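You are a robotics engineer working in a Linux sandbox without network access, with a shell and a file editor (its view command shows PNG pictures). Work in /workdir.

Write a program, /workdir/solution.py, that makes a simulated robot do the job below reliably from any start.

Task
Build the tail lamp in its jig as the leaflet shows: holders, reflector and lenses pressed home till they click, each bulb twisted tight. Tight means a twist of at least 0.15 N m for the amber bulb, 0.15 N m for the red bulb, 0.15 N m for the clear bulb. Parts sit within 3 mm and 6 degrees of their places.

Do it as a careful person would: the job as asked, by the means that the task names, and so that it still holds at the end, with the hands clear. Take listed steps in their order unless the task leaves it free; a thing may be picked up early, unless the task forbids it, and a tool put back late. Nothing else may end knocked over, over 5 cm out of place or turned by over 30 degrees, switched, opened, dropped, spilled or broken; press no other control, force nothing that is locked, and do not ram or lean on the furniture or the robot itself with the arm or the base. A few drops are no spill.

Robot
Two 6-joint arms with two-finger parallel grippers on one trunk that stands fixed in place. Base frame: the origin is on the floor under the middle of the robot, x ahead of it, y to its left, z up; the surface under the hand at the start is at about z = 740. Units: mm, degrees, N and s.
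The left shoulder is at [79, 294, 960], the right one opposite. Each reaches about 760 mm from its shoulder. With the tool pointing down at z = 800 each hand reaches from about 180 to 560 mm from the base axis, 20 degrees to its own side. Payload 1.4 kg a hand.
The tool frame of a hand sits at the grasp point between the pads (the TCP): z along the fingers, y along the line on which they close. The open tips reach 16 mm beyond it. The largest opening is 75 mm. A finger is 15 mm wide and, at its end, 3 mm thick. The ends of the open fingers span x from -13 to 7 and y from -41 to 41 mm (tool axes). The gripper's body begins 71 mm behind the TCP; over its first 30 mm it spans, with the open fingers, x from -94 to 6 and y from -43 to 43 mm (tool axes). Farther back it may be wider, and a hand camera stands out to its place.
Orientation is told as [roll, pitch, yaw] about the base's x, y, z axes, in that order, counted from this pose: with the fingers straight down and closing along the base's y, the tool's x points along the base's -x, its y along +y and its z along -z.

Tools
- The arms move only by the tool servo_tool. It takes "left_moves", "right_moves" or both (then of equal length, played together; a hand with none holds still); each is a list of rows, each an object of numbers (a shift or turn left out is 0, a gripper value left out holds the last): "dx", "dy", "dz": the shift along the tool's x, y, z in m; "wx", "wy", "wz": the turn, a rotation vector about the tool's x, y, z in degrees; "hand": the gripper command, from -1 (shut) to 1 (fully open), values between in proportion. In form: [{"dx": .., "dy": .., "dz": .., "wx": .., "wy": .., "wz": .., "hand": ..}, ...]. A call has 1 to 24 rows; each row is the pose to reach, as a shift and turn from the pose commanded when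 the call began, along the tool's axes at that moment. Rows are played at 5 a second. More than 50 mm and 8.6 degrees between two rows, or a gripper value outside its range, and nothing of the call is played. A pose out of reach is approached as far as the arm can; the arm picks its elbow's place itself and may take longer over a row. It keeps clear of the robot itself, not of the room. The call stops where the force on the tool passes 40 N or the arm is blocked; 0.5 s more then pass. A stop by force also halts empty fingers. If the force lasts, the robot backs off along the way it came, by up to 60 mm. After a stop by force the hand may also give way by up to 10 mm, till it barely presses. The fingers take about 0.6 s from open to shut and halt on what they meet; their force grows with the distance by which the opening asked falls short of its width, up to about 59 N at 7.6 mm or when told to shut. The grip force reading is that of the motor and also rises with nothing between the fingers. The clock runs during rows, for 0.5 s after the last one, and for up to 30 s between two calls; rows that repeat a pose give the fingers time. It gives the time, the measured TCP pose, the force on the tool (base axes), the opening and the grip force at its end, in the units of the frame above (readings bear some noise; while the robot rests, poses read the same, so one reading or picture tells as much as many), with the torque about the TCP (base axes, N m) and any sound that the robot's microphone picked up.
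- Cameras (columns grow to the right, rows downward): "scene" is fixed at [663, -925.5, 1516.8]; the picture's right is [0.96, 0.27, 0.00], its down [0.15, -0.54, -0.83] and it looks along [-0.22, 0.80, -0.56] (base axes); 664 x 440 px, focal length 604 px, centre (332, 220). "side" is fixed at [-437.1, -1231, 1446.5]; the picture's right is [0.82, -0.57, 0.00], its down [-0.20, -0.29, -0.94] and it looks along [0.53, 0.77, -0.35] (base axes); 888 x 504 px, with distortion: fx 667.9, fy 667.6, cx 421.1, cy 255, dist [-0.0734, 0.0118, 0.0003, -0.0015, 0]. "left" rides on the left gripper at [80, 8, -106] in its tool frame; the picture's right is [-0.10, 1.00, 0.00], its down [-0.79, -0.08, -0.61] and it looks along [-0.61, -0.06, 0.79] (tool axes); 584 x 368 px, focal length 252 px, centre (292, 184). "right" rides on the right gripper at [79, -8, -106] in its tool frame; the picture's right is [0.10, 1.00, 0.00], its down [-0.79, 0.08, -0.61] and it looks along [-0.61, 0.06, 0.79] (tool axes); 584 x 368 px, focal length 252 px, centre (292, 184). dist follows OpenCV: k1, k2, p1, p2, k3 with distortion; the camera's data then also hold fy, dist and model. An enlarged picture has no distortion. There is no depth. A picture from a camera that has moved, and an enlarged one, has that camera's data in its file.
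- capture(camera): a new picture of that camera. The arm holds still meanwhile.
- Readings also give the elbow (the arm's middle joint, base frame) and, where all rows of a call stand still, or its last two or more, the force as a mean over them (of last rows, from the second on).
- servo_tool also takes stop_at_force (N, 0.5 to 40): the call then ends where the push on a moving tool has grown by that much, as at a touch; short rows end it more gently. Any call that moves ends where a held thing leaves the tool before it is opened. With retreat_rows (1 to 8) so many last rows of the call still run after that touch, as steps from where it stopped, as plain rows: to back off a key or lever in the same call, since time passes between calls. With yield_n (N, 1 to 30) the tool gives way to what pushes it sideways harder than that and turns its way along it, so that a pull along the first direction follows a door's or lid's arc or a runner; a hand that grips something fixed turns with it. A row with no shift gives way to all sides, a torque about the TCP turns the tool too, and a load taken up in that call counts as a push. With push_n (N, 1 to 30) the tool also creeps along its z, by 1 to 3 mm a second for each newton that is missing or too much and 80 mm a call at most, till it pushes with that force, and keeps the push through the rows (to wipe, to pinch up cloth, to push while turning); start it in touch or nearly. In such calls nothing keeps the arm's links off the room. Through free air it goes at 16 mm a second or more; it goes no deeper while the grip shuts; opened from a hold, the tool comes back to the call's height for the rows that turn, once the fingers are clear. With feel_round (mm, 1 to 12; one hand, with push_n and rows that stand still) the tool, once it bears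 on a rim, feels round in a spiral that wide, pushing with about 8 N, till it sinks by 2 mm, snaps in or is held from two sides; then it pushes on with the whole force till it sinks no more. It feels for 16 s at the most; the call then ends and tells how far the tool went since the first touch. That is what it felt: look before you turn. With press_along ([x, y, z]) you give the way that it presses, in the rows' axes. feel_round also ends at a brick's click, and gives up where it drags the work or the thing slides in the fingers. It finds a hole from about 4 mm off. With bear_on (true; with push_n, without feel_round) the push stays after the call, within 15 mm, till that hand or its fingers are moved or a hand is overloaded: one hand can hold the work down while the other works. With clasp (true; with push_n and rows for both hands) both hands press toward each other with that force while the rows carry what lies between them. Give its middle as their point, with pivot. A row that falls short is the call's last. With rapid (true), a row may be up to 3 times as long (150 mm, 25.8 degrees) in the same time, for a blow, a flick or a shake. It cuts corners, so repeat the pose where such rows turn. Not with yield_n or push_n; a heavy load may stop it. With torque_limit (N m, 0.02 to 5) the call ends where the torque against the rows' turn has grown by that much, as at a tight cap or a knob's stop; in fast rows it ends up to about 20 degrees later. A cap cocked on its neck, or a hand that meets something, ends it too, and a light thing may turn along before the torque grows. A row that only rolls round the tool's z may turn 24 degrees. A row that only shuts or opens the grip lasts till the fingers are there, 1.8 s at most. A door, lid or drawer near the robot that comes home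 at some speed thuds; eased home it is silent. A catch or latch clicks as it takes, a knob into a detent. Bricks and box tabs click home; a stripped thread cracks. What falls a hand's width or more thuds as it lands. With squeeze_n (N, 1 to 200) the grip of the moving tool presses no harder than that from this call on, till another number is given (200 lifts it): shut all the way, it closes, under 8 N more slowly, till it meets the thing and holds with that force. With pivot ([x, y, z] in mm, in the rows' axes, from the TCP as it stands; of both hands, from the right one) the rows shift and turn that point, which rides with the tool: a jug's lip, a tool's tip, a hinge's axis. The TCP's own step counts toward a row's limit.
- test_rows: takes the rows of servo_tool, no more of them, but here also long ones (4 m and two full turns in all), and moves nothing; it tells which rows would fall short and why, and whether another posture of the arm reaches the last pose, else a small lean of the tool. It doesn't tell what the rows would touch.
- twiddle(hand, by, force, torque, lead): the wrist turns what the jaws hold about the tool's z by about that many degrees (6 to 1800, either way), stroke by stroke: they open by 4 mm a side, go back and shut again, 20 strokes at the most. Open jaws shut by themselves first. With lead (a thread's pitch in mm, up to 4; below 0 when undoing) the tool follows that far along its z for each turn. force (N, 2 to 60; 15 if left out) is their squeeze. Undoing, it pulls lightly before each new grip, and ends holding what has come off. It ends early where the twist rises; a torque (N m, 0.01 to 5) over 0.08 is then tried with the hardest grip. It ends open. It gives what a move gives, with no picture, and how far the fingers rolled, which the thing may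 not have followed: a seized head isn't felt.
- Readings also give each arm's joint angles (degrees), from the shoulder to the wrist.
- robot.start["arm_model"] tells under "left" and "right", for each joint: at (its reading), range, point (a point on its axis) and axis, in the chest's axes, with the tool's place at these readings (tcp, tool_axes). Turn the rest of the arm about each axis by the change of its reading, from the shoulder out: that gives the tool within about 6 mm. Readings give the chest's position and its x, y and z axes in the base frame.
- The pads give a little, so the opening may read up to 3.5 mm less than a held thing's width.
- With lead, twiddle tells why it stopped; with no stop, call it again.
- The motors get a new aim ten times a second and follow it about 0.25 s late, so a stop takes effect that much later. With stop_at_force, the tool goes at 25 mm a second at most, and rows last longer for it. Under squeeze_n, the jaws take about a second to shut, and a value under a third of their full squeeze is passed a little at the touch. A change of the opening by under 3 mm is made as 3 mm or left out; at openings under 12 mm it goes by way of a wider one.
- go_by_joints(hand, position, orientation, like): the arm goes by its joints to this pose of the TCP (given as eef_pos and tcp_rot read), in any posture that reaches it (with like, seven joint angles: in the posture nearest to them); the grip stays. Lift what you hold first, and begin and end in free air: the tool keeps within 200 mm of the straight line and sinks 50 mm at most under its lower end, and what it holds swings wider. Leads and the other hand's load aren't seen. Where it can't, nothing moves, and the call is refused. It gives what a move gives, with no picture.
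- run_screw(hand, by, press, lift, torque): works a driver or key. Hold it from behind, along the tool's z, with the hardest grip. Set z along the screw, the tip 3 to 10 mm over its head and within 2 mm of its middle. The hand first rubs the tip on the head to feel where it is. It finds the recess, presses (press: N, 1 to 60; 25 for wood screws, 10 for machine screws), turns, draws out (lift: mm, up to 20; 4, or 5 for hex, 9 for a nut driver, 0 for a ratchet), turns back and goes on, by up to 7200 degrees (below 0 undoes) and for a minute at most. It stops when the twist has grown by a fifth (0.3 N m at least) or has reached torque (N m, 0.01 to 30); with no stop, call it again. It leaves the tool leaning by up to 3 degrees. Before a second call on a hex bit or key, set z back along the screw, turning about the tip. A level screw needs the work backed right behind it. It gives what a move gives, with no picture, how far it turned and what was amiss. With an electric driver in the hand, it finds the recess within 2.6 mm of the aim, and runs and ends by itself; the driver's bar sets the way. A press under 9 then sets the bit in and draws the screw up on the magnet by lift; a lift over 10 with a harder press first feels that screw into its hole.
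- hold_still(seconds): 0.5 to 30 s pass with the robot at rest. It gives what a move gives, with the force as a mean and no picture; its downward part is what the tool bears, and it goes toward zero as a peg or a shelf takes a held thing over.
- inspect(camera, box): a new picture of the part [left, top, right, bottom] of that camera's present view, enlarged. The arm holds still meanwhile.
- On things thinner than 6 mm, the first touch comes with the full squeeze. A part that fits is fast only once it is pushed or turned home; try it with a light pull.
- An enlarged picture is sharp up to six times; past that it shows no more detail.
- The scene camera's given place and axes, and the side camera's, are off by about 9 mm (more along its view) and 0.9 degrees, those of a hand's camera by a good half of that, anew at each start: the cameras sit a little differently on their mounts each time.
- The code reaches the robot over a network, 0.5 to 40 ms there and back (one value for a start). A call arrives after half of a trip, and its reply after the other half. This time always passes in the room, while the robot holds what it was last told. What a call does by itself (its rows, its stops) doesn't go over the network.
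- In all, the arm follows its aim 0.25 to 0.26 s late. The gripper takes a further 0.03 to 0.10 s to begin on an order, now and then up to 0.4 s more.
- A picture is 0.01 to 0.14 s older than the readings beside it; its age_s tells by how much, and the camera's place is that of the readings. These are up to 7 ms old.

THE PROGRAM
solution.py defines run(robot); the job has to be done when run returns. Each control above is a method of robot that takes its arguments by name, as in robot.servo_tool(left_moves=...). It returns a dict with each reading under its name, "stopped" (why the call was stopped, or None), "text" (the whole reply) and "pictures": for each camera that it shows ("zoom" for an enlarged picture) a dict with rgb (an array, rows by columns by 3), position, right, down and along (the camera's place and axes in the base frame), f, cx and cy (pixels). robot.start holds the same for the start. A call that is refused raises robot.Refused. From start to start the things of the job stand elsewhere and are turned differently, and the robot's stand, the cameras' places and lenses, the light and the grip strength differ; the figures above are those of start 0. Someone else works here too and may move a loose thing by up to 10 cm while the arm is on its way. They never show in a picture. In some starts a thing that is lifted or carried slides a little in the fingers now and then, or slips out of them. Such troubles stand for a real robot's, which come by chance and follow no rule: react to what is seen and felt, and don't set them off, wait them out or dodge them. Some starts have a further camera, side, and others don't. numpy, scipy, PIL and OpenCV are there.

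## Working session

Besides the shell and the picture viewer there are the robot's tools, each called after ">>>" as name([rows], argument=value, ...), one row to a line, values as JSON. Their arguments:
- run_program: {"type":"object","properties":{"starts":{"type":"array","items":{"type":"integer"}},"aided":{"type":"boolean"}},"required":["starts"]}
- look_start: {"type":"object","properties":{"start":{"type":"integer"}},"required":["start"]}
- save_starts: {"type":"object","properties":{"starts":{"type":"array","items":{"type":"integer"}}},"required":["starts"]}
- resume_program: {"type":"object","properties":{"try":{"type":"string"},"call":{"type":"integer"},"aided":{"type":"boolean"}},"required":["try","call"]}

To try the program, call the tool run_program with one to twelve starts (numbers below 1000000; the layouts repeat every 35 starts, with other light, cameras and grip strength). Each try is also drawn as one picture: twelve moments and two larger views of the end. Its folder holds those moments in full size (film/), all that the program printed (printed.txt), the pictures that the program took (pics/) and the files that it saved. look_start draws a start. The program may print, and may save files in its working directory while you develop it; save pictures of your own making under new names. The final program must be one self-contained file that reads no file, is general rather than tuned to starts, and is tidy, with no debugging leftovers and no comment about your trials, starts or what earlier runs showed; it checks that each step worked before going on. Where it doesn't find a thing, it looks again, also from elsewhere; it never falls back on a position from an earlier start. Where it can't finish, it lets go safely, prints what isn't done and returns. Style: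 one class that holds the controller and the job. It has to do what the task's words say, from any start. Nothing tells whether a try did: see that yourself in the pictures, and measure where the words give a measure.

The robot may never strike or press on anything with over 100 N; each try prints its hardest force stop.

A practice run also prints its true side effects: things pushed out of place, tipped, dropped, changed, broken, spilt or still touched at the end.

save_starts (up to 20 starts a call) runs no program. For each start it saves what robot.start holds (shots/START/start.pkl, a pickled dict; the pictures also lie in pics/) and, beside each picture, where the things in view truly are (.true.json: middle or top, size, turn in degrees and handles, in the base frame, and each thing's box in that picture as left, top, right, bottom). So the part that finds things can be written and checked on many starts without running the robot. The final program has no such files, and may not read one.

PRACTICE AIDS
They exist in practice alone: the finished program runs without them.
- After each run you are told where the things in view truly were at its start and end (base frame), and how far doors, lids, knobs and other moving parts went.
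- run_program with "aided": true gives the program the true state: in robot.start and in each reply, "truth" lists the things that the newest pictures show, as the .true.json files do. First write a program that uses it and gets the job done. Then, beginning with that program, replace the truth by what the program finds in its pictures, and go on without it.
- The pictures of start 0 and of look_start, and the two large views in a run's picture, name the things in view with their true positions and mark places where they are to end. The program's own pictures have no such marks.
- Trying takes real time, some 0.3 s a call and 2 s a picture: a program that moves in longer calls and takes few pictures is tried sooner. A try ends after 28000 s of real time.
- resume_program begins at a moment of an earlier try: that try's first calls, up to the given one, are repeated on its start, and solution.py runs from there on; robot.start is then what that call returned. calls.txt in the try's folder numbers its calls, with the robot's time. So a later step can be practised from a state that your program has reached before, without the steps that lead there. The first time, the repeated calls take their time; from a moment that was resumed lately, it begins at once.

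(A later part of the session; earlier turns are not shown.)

```bash
cd /workdir; wc -l src/*.py; cat src/10_geometry.py src/15_things.py
```

```text
  474 src/10_geometry.py
  122 src/15_things.py
  191 src/20_arms.py
  236 src/30_sight.py
   95 src/40_room.py
  106 src/45_plan.py
  106 src/50_survey.py
  185 src/60_handling.py
  158 src/70_seating.py
   83 src/80_job.py
 1756 total
"""Builds the tail lamp in its jig: housing, holders, bulbs, reflector, lenses.

Each arm first calibrates itself by looking at the jig.  Parts are found by colour and outline
with the hand cameras, carried with grasps that a small planner picks (by way of the bench where
one grasp will not do), and every step is checked by sound, feel and sight.
Units are mm, degrees and N.  Poses are 4 x 4 matrices in the robot's base frame.
"""
from itertools import islice
from types import SimpleNamespace as Record

import cv2
import numpy as np
from scipy.spatial import ConvexHull
from scipy.spatial.transform import Rotation

inv, norm = np.linalg.inv, np.linalg.norm


# ---------------------------------------------------------------- rigid motions

def pose(place=(0, 0, 0), axes=np.eye(3)):
    place, axes = np.asarray(place, float), np.asarray(axes, float)
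    T = np.zeros(np.broadcast_shapes(place.shape[:-1], axes.shape[:-2]) + (4, 4))
    T[..., :3, :3], T[..., :3, 3], T[..., 3, 3] = axes, place, 1
    return T


def shift(x=0, y=0, z=0):
    return pose((x, y, z))


def about(axis, degrees):
    """Rotation matrices about x, y or z (0, 1, 2)."""
    angle = np.radians(degrees)
    R = np.zeros(np.shape(angle) + (3, 3))
    i, j = (axis + 1) % 3, (axis + 2) % 3
    R[..., axis, axis] = 1
    R[..., i, i] = R[..., j, j] = np.cos(angle)
    R[..., j, i], R[..., i, j] = np.sin(angle), -np.sin(angle)
    return R


def turn(axis, degrees):
    return pose(axes=about(axis, degrees))


def step(d):
    """The pose for a shift d[:3] and a rotation vector d[3:]."""
    d = np.asarray(d, float)
    axes = Rotation.from_rotvec(d[..., 3:].reshape(-1, 3), degrees=True).as_matrix()
    return pose(d[..., :3], axes.reshape(d.shape[:-1] + (3, 3)))


def between(A, B):
    """The step that leads from pose A to pose B, in A's axes."""
    D = inv(A) @ B
    spin = Rotation.from_matrix(D[..., :3, :3].reshape(-1, 3, 3)).as_rotvec(degrees=True)
    return np.concatenate([D[..., :3, 3], spin.reshape(D.shape[:-2] + (3,))], -1)


def subdivide(start, poses, stride, angle):
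    """The poses with as many more between them as keep each step within a stride and an angle."""
    out = []
    for A, B in zip([start, *poses], poses):
        d = between(A, B)
        n = max(1, int(np.ceil(max(norm(d[:3]) / stride, norm(d[3:]) / angle))))
        out += [A @ step(d * k / n) for k in range(1, n + 1)]
    return out


def carried(T, point=(0, 0, 0)):
    """The matrix that turns a small step of a frame's child T into the same step of the frame."""
    R, (x, y, z) = T[:3, :3], T[:3, 3] - point
    lever = np.radians([[0, -z, y], [z, 0, -x], [-y, x, 0]])
    return np.block([[R, lever @ R], [np.zeros((3, 3)), R]])


def apply(T, points):
    return np.asarray(points, float) @ np.swapaxes(T[..., :3, :3], -1, -2) + (
        T[:3, 3] if T.ndim == 2 else T[..., None, :3, 3])


def unit(v):
    return np.asarray(v, float) / np.maximum(norm(v, axis=-1, keepdims=True), 1e-9)


def angle_between(a, b):
    return np.degrees(np.arccos(np.clip((unit(a) * unit(b)).sum(-1), -1, 1)))


def ramp(value, zero, one):
    return np.clip((value - zero) / (one - zero), 0, 1)


# ---------------------------------------------------------------- shapes
# A shape is a set of convex solids with sample points along their edges.  A row of `edges` holds
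# the point, the tangent, the normals of both faces, the outward direction, the colour step that
# is expected toward the inside (zero: any) and 0, 1 or 2 for outline only, crease or paint.

ANY, BRIGHT, DARK = (0, 0, 0), (.33, .33, .33), (-.33, -.33, -.33)
CUE = {"green": (-.7, 1, -.3), "blue": (-.7, -.2, .9), "yellow": (.45, .45, -.9),
       "amber": (.8, 0, -.8), "red": (.8, -.5, -.3), "clear": (-1, -.2, 1.3), "white": BRIGHT}


def ring(radius, z, x=0, y=0, n=40):
    a = np.arange(n) * 2 * np.pi / n
    return np.c_[x + radius * np.cos(a), y + radius * np.sin(a), np.full(n, z)]


def rect(half_x, half_y, z, x=0, y=0, radius=0):
    corners = []
    for k, (sx, sy) in enumerate(((1, 1), (-1, 1), (-1, -1), (1, -1))):
        for a in np.radians(90 * k + np.array([0, 30, 60, 90] if radius else [0])):
            corners.append((x + sx * (half_x - radius) + radius * np.cos(a),
                            y + sy * (half_y - radius) + radius * np.sin(a), z))
    return np.array(corners)


def edge_rows(a, b, gap, normals, outward, cue, kind):
    n = max(1, round(norm(b - a) / gap))
    points = a + (b - a) * (np.arange(n)[:, None] + .5) / n
    return np.c_[points, np.tile(np.r_[unit(b - a), normals, outward, cue, kind], (n, 1))]


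def solid(outlines, colour=None, cue=ANY, creases=False, gap=2.):
    corners = np.vstack(outlines)
    hull = ConvexHull(corners)
    normals, rows = hull.equations[:, :3], []
    for f, neighbours in enumerate(hull.neighbors):
        for k, g in enumerate(neighbours):
            flat = normals[f] @ normals[g]
            if g > f and flat < .9998:
                a, b = corners[np.delete(hull.simplices[f], k)]
                rows.append(edge_rows(a, b, gap, np.r_[normals[f], normals[g]],
                                      unit(normals[f] + normals[g]), cue, creases and flat < .85))
    body = Record(corners=corners, planes=np.unique(hull.equations.round(4), axis=0), colour=colour)
    return Record(edges=np.vstack(rows), solids=[body], patches=[body])


def paint(outline, colour=None, cue=ANY, gap=2., up=(0, 0, 1)):
    rows = [edge_rows(a, b, gap, np.r_[up, up], np.cross(unit(b - a), (0, 0, 1)), cue, 2)
            for a, b in zip(outline, np.roll(outline, -1, 0))]
    patches = [Record(corners=outline, colour=colour)] if colour else []
    return Record(edges=np.vstack(rows), solids=[], patches=patches)


def join(*shapes):
    return Record(edges=np.vstack([s.edges for s in shapes]),
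                  solids=[b for s in shapes for b in s.solids],
                  patches=[b for s in shapes for b in s.patches])


def moved(shape, T):
    """A shape's edges and solids in the axes in which it lies at T."""
    E, R = shape.edges.copy(), T[:3, :3]
    E[:, :3], E[:, 3:15] = apply(T, E[:, :3]), (E[:, 3:15].reshape(-1, 4, 3) @ R.T).reshape(-1, 12)
    solids = [Record(corners=apply(T, b.corners), planes=b.planes @ inv(T), colour=b.colour) for b in shape.solids]
    return Record(edges=E, solids=solids, patches=solids)


def hidden(eye, points, solids, margin=.3):
    """Which points have one of the solids between them and the eye."""
    out = np.zeros(len(points), bool)
    for body in solids:
        a = body.planes[:, :3] @ eye + body.planes[:, 3] + margin
        b = points @ body.planes[:, :3].T + body.planes[:, 3] + margin
        t = a / np.where(np.abs(a - b) < 1e-9, 1e-9, a - b)
        enter = np.where((a > 0) & (b <= 0), t, 0).max(1)
        leave = np.where((a <= 0) & (b > 0), t, 1).min(1)
        out |= ~((a > 0) & (b > 0)).any(1) & (enter < leave)
    return out


# Jig and housing share their axes: x runs from the amber end to the reflector, z is up.
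BENCH_Z, JIG_TOP, BOARD_TOP = 740., 8., 10.
BENCH_X, BENCH_Y = (-520., 560.), (-256., 425.)
SOCKET_X = (-86., -24., 38.)
HOLDER_COLOURS, LAMP_COLOURS = ("green", "blue", "yellow"), ("amber", "red", "clear")
DECK, REFLECTOR_X, BORE = 17.3, 94., 12.
FLANGE, HOLDER_TOP, GLOBE_Z, GLOBE_R, LENS_TOP, REFLECTOR_TOP = 12., 30., 34., 12.63, 57., 13.8


def jig_shape():
    parts = [solid([rect(144.3, 54.7, z) for z in (0, -7.6)], "brown", DARK, gap=5)]
    profile = ((0, 0), (6.6, 0), (10.7, 1.5))
    for a in (-1, 1):
        parts.append(solid([rect(4.05 - c, 20.1, z, a * (122.85 + c)) for z, c in profile], "pale", BRIGHT, True))
        for b in (-1, 1):
            parts.append(solid([rect(12.05, 4.05 - c, z, a * 100.05, b * (33.75 + c)) for z, c in profile],
                               "pale", BRIGHT, True))
            parts.append(solid([ring(3.9, z, a * 136.05, b * 46.05, 12) for z in (0, 1.3)], "pale", BRIGHT))
    for x, colour in zip(SOCKET_X, ("amber", "red", "white")):
        parts.append(paint(rect(18.2, 4.7, 0, x - .1, -46.5), colour, CUE[colour]))
    return join(*parts)


def housing_shape():
    parts = [solid([rect(117.8, 28.8, z) for z in (0, DECK - .3)], "black", DARK, gap=3)]
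    for x, colour in zip(SOCKET_X, HOLDER_COLOURS):
        parts.append(paint(ring(19.9, DECK, x), colour, CUE[colour]))
        parts.append(paint(ring(16.75, DECK, x), "black", -np.array(CUE[colour])))
        wall = np.vstack([rect(1.7, 21.2, DECK, 22.7), rect(.95, 21.2, 23, 21.95)])
        parts += [solid([wall @ about(2, 90 * k).T + (x, 0, 0)], gap=4) for k in range(4)]
    for s in (-1, 1):
        parts.append(solid([rect(.8, 26.6, z, REFLECTOR_X + s * 17.7) for z in (DECK, 21.1)], gap=4))
        parts.append(solid([rect(16.9, .8, z, REFLECTOR_X, s * 25.8) for z in (DECK, 21.1)], gap=4))
    return join(*parts)


def holder_shape(colour):
    cue = CUE[colour]
    return join(solid([ring(11.1, 0), ring(12.82, 1.55), ring(12.82, FLANGE)], colour, cue, gap=1),
                solid([ring(16, FLANGE), ring(16, FLANGE + 2.5)], colour, cue, gap=1),
                solid([ring(12.82, FLANGE + 2.5), ring(12.82, HOLDER_TOP)], colour, cue, True, 1),
                paint(ring(9, HOLDER_TOP - 1), gap=1), paint(ring(7.8, HOLDER_TOP - 1), "bore", DARK, 1))


def bulb_shape(colour):
    glass = ((7, 18.4), (10.2, 26), (12.05, 30), (GLOBE_R, GLOBE_Z), (12.1, 38), (10.3, 42), (7.4, 45), (1, 46.95))
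    return join(solid([ring(5.9, 0), ring(7.5, 1.6), ring(7.5, 18.4)], "metal", gap=1),
                solid([ring(r, z, n=32) for r, z in glass], colour, CUE[colour], gap=1))


def lens_shape(colour):
    outlines = [rect(half, half, z, radius=4.7) for half, z in ((28, 0), (28, 55), (26.1, LENS_TOP))]
    return join(solid(outlines, colour + " glass", CUE[colour], gap=1.5),
                paint(rect(27.5, 27.5, 55.8, radius=4.7), None, CUE[colour], 3))


def reflector_shape():
    top = [rect(15 - c, 22.8 - c, z) for z, c in ((7.6, 0), (REFLECTOR_TOP - 1.5, 0), (REFLECTOR_TOP, 1.5))]
    return join(solid([rect(15, 22.8, z) for z in (0, 7.6)], "black", DARK, gap=1), solid(top, "red", CUE["red"], gap=1))


def board_shape():
    sockets = [solid([ring(13, z, 30, y, 24) for z in (BOARD_TOP, 22)], "pale", BRIGHT) for y in (-60, 0, 60)]
    return join(solid([rect(65, 95, z) for z in (0, BOARD_TOP)], "wood", (.6, 0, -.8), gap=5), *sockets)


def leaflet_shape():
    """The leaning card; its origin is the middle of its lower edge."""
    return solid([rect(210, 1, 0), rect(210, 1, 265, 0, 186)], "white", (0, 0, .7), gap=8)


def finger_shape(width):
    """The fingers as the hand's own camera sees them, in the tool's axes."""
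    sections = ((16, -4.2, 6.1, 2.95), (1.1, -17.9, 5.7, 5.85), (-11, -27, 5.8, 8), (-45, -55, 5.4, 22.5))
    parts = []
    for s in (-1, 1):
        for pair in zip(sections, sections[1:]):
            parts.append(solid([[(back, s * width / 2, z), (front, s * width / 2, z),
                                 (front, s * (width / 2 + thick), z),
                                 (max(back, front - 12), s * (width / 2 + thick), z)]
                                for z, back, front, thick in pair], cue=DARK, gap=1))
    shape = join(*parts)
    E = shape.edges
    lengthwise, outer = np.abs(E[:, 5]) > .2, np.abs(E[:, 1]) > width / 2 + 1
    shape.edges = E[(lengthwise & outer) | (E[:, 2] > 15)]
    shape.edges[:, :3] = apply(inv(step((-.3, 0, 1.4, 0, .7, 0))), shape.edges[:, :3])
    shape.solids = []
    return shape


# ---------------------------------------------------------------- the arms

SIDE = {"left": 1, "right": -1}
DOWN = np.diag([-1., 1, -1])
UPPER_ARM, FOREARM, WRIST_DROP, WRIST_TO_TCP = 264., np.array([245., 0, 60]), 74., np.array([44., 0, 166.3])
JOINT_LOW = np.array([-100., -60, 24, -88, 2, -118])
JOINT_HIGH = np.array([100., 118, 160, 88, 178, 118])
STIFFNESS, FLEX = np.array([6.5, 6.5, 6.5, .35, .33, .3]), .14
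JOINT_SPREAD, MOUNT_SPREAD = (.6, .6, 1.2, 3, 2.5, 3), (3.5, 3.5, 7, .5, .5, .5)
JOINT_PLAY = (.15, .15, .2, .7, .7, .7)
FULL_OPEN, JAW_GAP, PAD = 75., 5.5, np.array([-1.5, 0, 8])
HOVER, REGRASP, HOPELESS = 60., 5., 80.
SQUEEZE, FIRM, BEARING = 30., 50., 18.
TIGHT, WRIST_FRICTION = .15, .06
CELL, MAP_CORNER, MAP_CELLS = 2., np.array([0., -800.]), (520, 800)


def under(chart, points):
    """The values of a chart of the bench under some points."""
    cell = np.clip((points[..., :2] - MAP_CORNER) / CELL, 0, np.array(MAP_CELLS) - 1).astype(int)
    return chart[cell[..., 0], cell[..., 1]]


def arm_links(hand, shoulder, q):
    """The tool's pose, the elbow, the forearm's end and the wrist's axes at joint angles q."""
    s = SIDE[hand]
    swing = about(2, -s * q[..., 0])
    upper = swing @ about(1, q[..., 1])
    fore = upper @ about(1, q[..., 2] - 90)
    wrist = fore @ about(1, q[..., 3] - 90)
    axes = wrist @ about(0, s * (q[..., 4] - 90)) @ about(2, s * q[..., 5]) @ DOWN
    elbow = shoulder + 20 * swing[..., 0] + UPPER_ARM * upper[..., 2]
    end = elbow + fore @ FOREARM
    return pose(end - WRIST_DROP * wrist[..., 2] + axes @ WRIST_TO_TCP, axes), elbow, end, wrist


def arm_joints(hand, shoulder, T):
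    """The joint angles for tool poses T; an elbow angle of about 14 tells that it is too far."""
    s, axes = SIDE[hand], T[..., :3, :3]
    centre = T[..., :3, 3] - axes @ WRIST_TO_TCP - shoulder
    swing = np.degrees(np.arctan2(centre[..., 1], centre[..., 0]))
    M = about(2, -swing) @ axes @ DOWN
    pitch = np.arctan2(M[..., 0, 2], M[..., 2, 2])
    out = norm(centre[..., :2], axis=-1) - 20 + WRIST_DROP * np.sin(pitch)
    up = centre[..., 2] + WRIST_DROP * np.cos(pitch)
    span, fore = np.hypot(out, up), norm(FOREARM)
    lean = np.arccos(np.clip((UPPER_ARM ** 2 + span ** 2 - fore ** 2) / (2 * UPPER_ARM * span), -1, 1))
    bend = np.arccos(np.clip((span ** 2 - UPPER_ARM ** 2 - fore ** 2) / (2 * UPPER_ARM * fore), -1, 1))
    q2 = np.degrees(np.arctan2(out, up) - lean)
    q3 = np.degrees(bend + np.arctan2(FOREARM[2], FOREARM[0]))
    return np.stack([-s * swing, q2, q3, np.degrees(pitch) - q2 - q3 + 180,
                     90 - s * np.degrees(np.arcsin(np.clip(M[..., 1, 2], -1, 1))),
                     s * np.degrees(np.arctan2(M[..., 1, 0], M[..., 1, 1]))], -1)


def friction(q):
    """By how many degrees each joint trails its command; the wrist's trails more as it bears more of the hand."""
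    return np.array([.03, .26, .05, .34 + .42 * abs(np.sin(np.radians(q[1:4].sum()))), .44, .45])


def camera_mount(hand):
    s = SIDE[hand]
    axes = Rotation.from_matrix([[-.0975 * s, -.787, -.6092], [.9952, -.077 * s, -.0597 * s], [0, -.6121, .7908]])
    return pose((79.45, 7.8 * s, -107.2), axes.as_matrix())


def hand_points(width):
    """Points on the outside of the fingers, the gripper and its camera, in the tool's axes."""
    points = []
    for z, back, thick in ((16, -4.5, 3), (11, -9.5, 4), (6, -14, 5), (0, -20, 6), (-11, -33, 8), (-23, -52, 14),
                           (-35, -70, 20), (-47, -86, 25), (-60, -94, 26)):
        for x in np.linspace(back, 6.2, int((6 - back) / (8 if z > 0 else 20)) + 2):
            points += [(x, s * (width / 2 + y), z) for s in (-1, 1) for y in (0, thick)]
    points += [(x, y, -72) for x in (-94, -60, -28, 6) for y in np.linspace(-56, 56, 8)]
    points += [(x, y, -100) for x in (-94, 6) for y in (-45, -15, 15, 45)]
    points += [(x, 0, -110) for x in (25, 40, 55)]
    cube = np.array([(x, y, z) for x in (-15, 15) for y in (-22, 0, 22) for z in (-15, 15)])
    return np.vstack([points, cube @ about(1, -37).T + (88, 0, -118)])


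HAND_CORNERS = np.vstack([hand_points(0)[-12:], rect(50, 58, -66, -44), rect(50, 45, -100, -44)])


# ---------------------------------------------------------------- pictures

def project(view, points):
    """Pixels of points that are given in the camera's axes."""
    return points[..., :2] / np.maximum(points[..., 2:], 1) * view.f + view.centre


def pixels(view, T, points):
    return project(view, apply(inv(view.T) @ T, points))


def on_plane(view, pixel, z):
    ray = view.T[:3, :3] @ np.r_[(np.asarray(pixel) - view.centre) / view.f, 1]
    return view.T[:3, 3] + ray * (z - view.T[2, 3]) / min(ray[2], -1e-3)


def fill(image, outline, value=1):
    hull = cv2.convexHull((np.clip(outline, -4000, 4000) * 8).astype(np.int32))
    cv2.fillConvexPoly(image, hull, value, cv2.LINE_8, 3)


def visible_edges(view, shape, T, mask):
    """The shape's edge samples that show when it lies at T in the camera's axes."""
    E, eye = shape.edges, inv(T)[:3, 3]
    sight = unit(eye - E[:, :3])
    facing1, facing2 = (sight * E[:, 6:9]).sum(1), (sight * E[:, 9:12]).sum(1)
    outline = (facing1 > 0) != (facing2 > 0)
    keep = outline | ((np.minimum(facing1, facing2) > .12) & (E[:, 18] > 0))
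    E, outline = E[keep], outline[keep]
    X = apply(T, E[:, :3])
    u = project(view, X)
    keep = (X[:, 2] > 30) & (u > 3).all(1) & (u < view.size - 4).all(1)
    column, row = u[keep].round().astype(int).T
    keep[keep] = ~mask[row, column]
    keep[keep] = ~hidden(eye, E[keep, :3] + 1.3 * E[keep, 6:9] * (E[keep, 18:] > 1), shape.solids)
    E, X, u, outline = E[keep], X[keep], u[keep], outline[keep]
    if len({body.colour for body in shape.solids}) == 1:
        outline &= ~hidden(eye, 2 * E[:, :3] - eye, shape.solids)
    tangent = project(view, X + E[:, 3:6] @ T[:3, :3].T * .1) - u
    outward = project(view, X + E[:, 12:15] @ T[:3, :3].T * .1) - u
    normal = unit(tangent[:, ::-1] * (1, -1))
    normal *= np.where((normal * outward).sum(1) < 0, -1, 1)[:, None]
    return E[:, :3], u, normal, E[:, 15:18] * (outline | (E[:, 18] > 1))[:, None]


def edge_response(view, u, normal, cue, reach):
    """How strong a fitting edge the picture has at each pixel along the normals, out to one beyond reach."""
    line = u[:, None] + np.arange(-reach - 2, reach + 2.01)[None, :, None] * normal[:, None]
    across = (normal[:, ::-1] * (1, -1))[:, None]
    profile = sum(cv2.remap(view.smooth, (line + k * across).astype(np.float32), None, cv2.INTER_LINEAR,
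                            borderMode=cv2.BORDER_REPLICATE) for k in (-1.2, 0, 1.2)) / 3
    slope = (profile[:, :-2] - profile[:, 2:]) / 2
    r = np.where(cue.any(1)[:, None], (slope * cue[:, None]).sum(2), np.sqrt((slope ** 2).mean(2)))
    return r, np.maximum(r[:, 1:-1], 0) * (r[:, 1:-1] >= r[:, :-2]) * (r[:, 1:-1] > r[:, 2:])


def nearest_edges(view, u, normal, cue, reach):
    """How far along each normal the picture has a fitting edge, and how strong it is."""
    r, peaks = edge_response(view, u, normal, cue, reach)
    merit = np.sqrt(peaks) * np.exp(-.5 * np.linspace(-1, 1, 2 * reach + 1) ** 2)
    k, j = merit.argmax(1) + 1, np.arange(len(u))
    a, b, c = r[j, k - 1], r[j, k], r[j, k + 1]
    offset = k - 1 - reach + np.clip(.5 * (a - c) / np.minimum(a - 2 * b + c, -1e-6), -.5, .5)
    return offset, b * (merit.max(1) > 0)


def edge_motion(view, T, X, normal):
    """By how many pixels edge samples move along their normals for small steps of their shape."""
    Y = apply(T, X)
    g = np.c_[normal, -(normal * Y[:, :2]).sum(1) / Y[:, 2]] / Y[:, 2:] * view.f @ T[:3, :3]
    return np.c_[g, np.radians(np.cross(X, g))]


def sharpness(view):
    """Within how many pixels an edge is still the same edge."""
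    return 2 + view.f / 700


def likely_poses(view, shape, T, cov, mask, count):
    """The poses, within the covariance round T, at which most of a shape's edges meet edges of the picture."""
    local, root, width = inv(view.T) @ T, np.linalg.cholesky(cov), sharpness(view)
    samples = visible_edges(view, shape, local, mask)
    X, u, normal, cue = (a[::len(a) // 250 + 1] for a in samples)
    if len(X) < 15:
        return []
    J = edge_motion(view, local, X, normal) @ root
    _, sizes, modes = np.linalg.svd(J / np.sqrt(len(X)), full_matrices=False)
    ticks = [np.arange(-n, n + 1) * 3.2 / max(n, 1) for n in np.minimum(4 * sizes[:3] / width, 16).astype(int)]
    Z = np.stack(np.meshgrid(*ticks), -1).reshape(-1, 3) @ modes[:3]
    Z = Z[norm(Z, axis=1) < 3.6]
    offsets = np.clip(Z @ J.T, -150, 150).round().astype(int)
    reach = np.abs(offsets).max() + 4
    trust = ramp(edge_response(view, u, normal, cue, reach)[1], .7, 5)
    near = np.maximum.reduce([np.roll(trust, k, 1) * np.exp(-(k / width) ** 2) for k in range(-4, 5)])
    merit = 2 * near[np.arange(len(X)), offsets + reach].mean(1) - (Z ** 2).sum(1) / 60
    poses = []
    while len(poses) < count and np.isfinite(merit.max()):
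        k = merit.argmax()
        poses.append(T @ step(root @ Z[k]))
        merit[((offsets - offsets[k]) ** 2).mean(1) < (1.5 * width) ** 2] = -np.inf
    return poses


def fit_edges(view, shape, T, cov, reach, mask, start=None):
    """Moves a shape, expected at T with covariance cov, onto the picture's edges.

    Gives its pose, the picture's information about it and the share of its edges that were found."""
    expected = inv(view.T) @ T
    T, stiffness = expected if start is None else inv(view.T) @ start, inv(cov)
    finest = sharpness(view)
    for reach in np.geomspace(max(reach, finest), finest, 5 if reach > 2.5 * finest else 3).round().astype(int):
        X, u, normal, cue = visible_edges(view, shape, T, mask)
        if len(X) < 15:
            return None
        offset, strength = nearest_edges(view, u, normal, cue, reach)
        target, trust = u + offset[:, None] * normal, ramp(strength, .7, 3.5)
        # Neighbouring samples share their errors, so many of them count as no more than sixty.
        share = min(1., 60 / len(X)) / (.3 + view.f / 2500) ** 2
        for scale in reach / np.array([1.5, 2, 2.5, 2.5]):
            miss = ((target - project(view, apply(T, X))) * normal).sum(1)
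            J = edge_motion(view, T, X, normal)
            weight = share * trust / (1 + (miss / scale) ** 2) ** 2
            information = J.T @ (J * weight[:, None])
            T = T @ step(np.linalg.solve(information + stiffness,
                                         J.T @ (weight * miss) + stiffness @ between(T, expected)))
    found, off = (np.abs(miss) < finest * .55) & (trust > .15), between(expected, T)
    return Record(T=view.T @ T, information=information, found=found.mean(), count=len(X), points=X, hits=found,
                  merit=2 * found.mean() - off @ stiffness @ off / 60)


# ---------------------------------------------------------------- colours and things

# Ranges of log(red / green), log(blue / green) and log(brightness), all against the bench top.
COLOURS = {
    "brown": ((.12, .55), (-.4, .15), (-2.2, -.45)),
    "black": ((-.2, .1), (-.05, .5), (-4, -.7)),
    "wood": ((.1, .4), (-.6, -.12), (-1, .4)),
    "white": ((-.15, .05), (.07, .4), (-.6, 1)),
    "pale": ((-.15, .1), (-.15, .3), (-.5, 1)),
    "green": ((-2, -.25), (-1.2, .1), (-2.5, .5)),
    "blue": ((-2, -.15), (.35, 2), (-2.5, .5)),
    "yellow": ((0, .3), (-4, -.62), (-2, .6)),
    "amber": ((.33, .8), (-4, -.62), (-2, .6)),
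    "red": ((.58, 3), (-.25, .6), (-2.5, .5)),
    "clear": ((-.2, .04), (.06, .3), (-.65, 1)),
    "metal": ((-.2, .1), (.03, .3), (-1, 1)),
    "amber glass": ((.09, .65), (-1.6, -.085), (-1.3, .6)),
    "red glass": ((.1, 1.6), (-.09, .2), (-1.6, .5)),
    "clear glass": ((-.2, .02), (.03, .3), (-.7, 1)),
}


# How the parts go in, in the leaflet's order: the heights over its seat at which a part clears its neighbours,
# clears the rim and catches, its play to the sides, the gap that the jaws have room to open by, and the most
# that it is pressed with.
FITS = {"housing": Record(hover=40, entry=11, catch=0, play=3.6, gap=JAW_GAP, press=0),
        "holder": Record(hover=40, entry=12, catch=6, play=3.2, gap=2.6, press=27),
        "bulb": Record(hover=40, entry=12, catch=0, play=3.2, gap=JAW_GAP, press=0),
        "reflector": Record(hover=34, entry=4, catch=1, play=2, gap=3, press=33),
        "lens": Record(hover=72, entry=6, catch=1, play=2, gap=3, press=33)}


def alike(one, other):
    """Whether two colours can be taken for each other."""
    return all(a[0] < b[1] - .05 and b[0] < a[1] - .05 for a, b in zip(COLOURS[one], COLOURS[other]))


def make_thing(kind, colour, shape, symmetry, tilts=(0,)):
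    """symmetry tells in how many turns about its z it looks the same; 0 stands for round."""
    corners = np.vstack([body.corners for body in shape.solids])
    middle = (corners.min(0) + corners.max(0)) / 2
    rests = []
    for tilt in tilts:
        T = turn(1, tilt) @ shift(*-middle)
        rests.append(shift(z=-apply(T, corners)[:, 2].min()) @ T)
    return Record(kind=kind, colour=colour, shape=shape, symmetry=symmetry, rests=rests, corners=corners,
                  middle=middle, radius=norm(corners - middle, axis=1).max(), T=None, home=False, aside=False,
                  tries=0)


def make_grasps(thing, holds, floor, leans):
    """The ways to hold a thing.  Each has the tool's poses in the thing's axes for all turns that don't show.

    A hold gives the point that comes between the pads, the turn of the jaws, the width there and a
    cost.  Coming from above, the fingers stay higher on the thing than floor.  A grasp is blind if the
    hand's camera sees a bulb's base hidden behind its globe."""
    turns = turn(2, np.linspace(0, 360, thing.symmetry or 24, endpoint=False))
    grasps = []
    for point, spin, width, cost in holds:
        for lean in leans:
            G = shift(*point) @ turn(2, spin) @ turn(1, lean) @ pose(axes=DOWN) @ shift(*-PAD)
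            if abs(lean) < 75:
                G = shift(z=max(floor - apply(G, hand_points(width)[:36])[:, 2].min(), 0)) @ G
            grasps.append(Record(poses=turns @ G, point=point, width=width, lean=lean,
                                 cost=cost + (thing.kind in ("reflector", "lens")) * (lean / 30) ** 2,
                                 blind=4 * (thing.kind == "bulb" and 12 < lean < 60)))
    return grasps


def list_things():
    things = {"jig": make_thing("jig", "brown", jig_shape(), 1),
              "leaflet": make_thing("leaflet", "white", leaflet_shape(), 1),
              "board": make_thing("board", "wood", board_shape(), 1),
              "housing": make_thing("housing", "black", housing_shape(), 1)}
    for colour in LAMP_COLOURS:
        things[colour + " lens"] = make_thing("lens", colour + " glass", lens_shape(colour), 4)
    for colour in HOLDER_COLOURS:
        things[colour + " holder"] = make_thing("holder", colour, holder_shape(colour), 0, (0, 101.6, 88, 180))
    things["reflector"] = make_thing("reflector", "red", reflector_shape(), 2)
    for colour in LAMP_COLOURS:
        things[colour + " bulb"] = make_thing("bulb", colour, bulb_shape(colour), 0, (81,))
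    ways = {"housing": ([((x, 0, 10), spin, 57.6, abs(x) / 30) for x in (0, -30, 30) for spin in (0, 180)],
                        2.5, range(-36, 37, 12)),
            "holder": ([((0, 0, 25), 0, 25.6, 0)], 19, range(-120, 121, 6)),
            "bulb": ([((0, 0, GLOBE_Z), 0, 2 * GLOBE_R, 0)], 0, range(-96, 97, 6)),
            "reflector": ([((0, 0, 10), 0, 45.6, 0), ((0, 0, 10), 90, 30, .3)], 5.3, range(-48, 49, 12)),
            "lens": ([((0, 0, 38), 0, 56, 0)], 0, range(-48, 49, 12))}
    for name, thing in things.items():
        thing.name = name
        if thing.kind in ways:
            thing.grasps = make_grasps(thing, *ways[thing.kind])
    return things


def middle_of(thing):
    return apply(thing.T, thing.middle)


def painted(view, thing, T):
    """For each of a thing's colours, the pixels that would show it."""
    labels, names, eye = np.zeros(view.size[::-1], np.uint8), [None], apply(inv(T), view.T[:3, 3])
    patches = [p for p in thing.shape.patches if p.colour and (hasattr(p, "planes") or eye[2] > p.corners[0, 2])]
    to_camera = inv(view.T) @ T
    for patch in sorted(patches, key=lambda p: round(p.corners.mean(0) @ T[2, :3], 2)):
        if patch.colour not in names:
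            names.append(patch.colour)
        fill(labels, project(view, apply(to_camera, patch.corners)), names.index(patch.colour))
    return {name: labels == k for k, name in enumerate(names) if name}


def covered(view, T, points):
    """The pixels behind the hull of those points that lie before the camera."""
    area, X = np.zeros(view.size[::-1], np.uint8), apply(inv(view.T) @ T, points)
    if (X[:, 2] > 20).any():
        fill(area, project(view, X[X[:, 2] > 20]))
    return area > 0


def grown(mask, by):
    return cv2.dilate(mask.astype(np.uint8), np.ones((2 * by + 1, 2 * by + 1), np.uint8)) > 0
```

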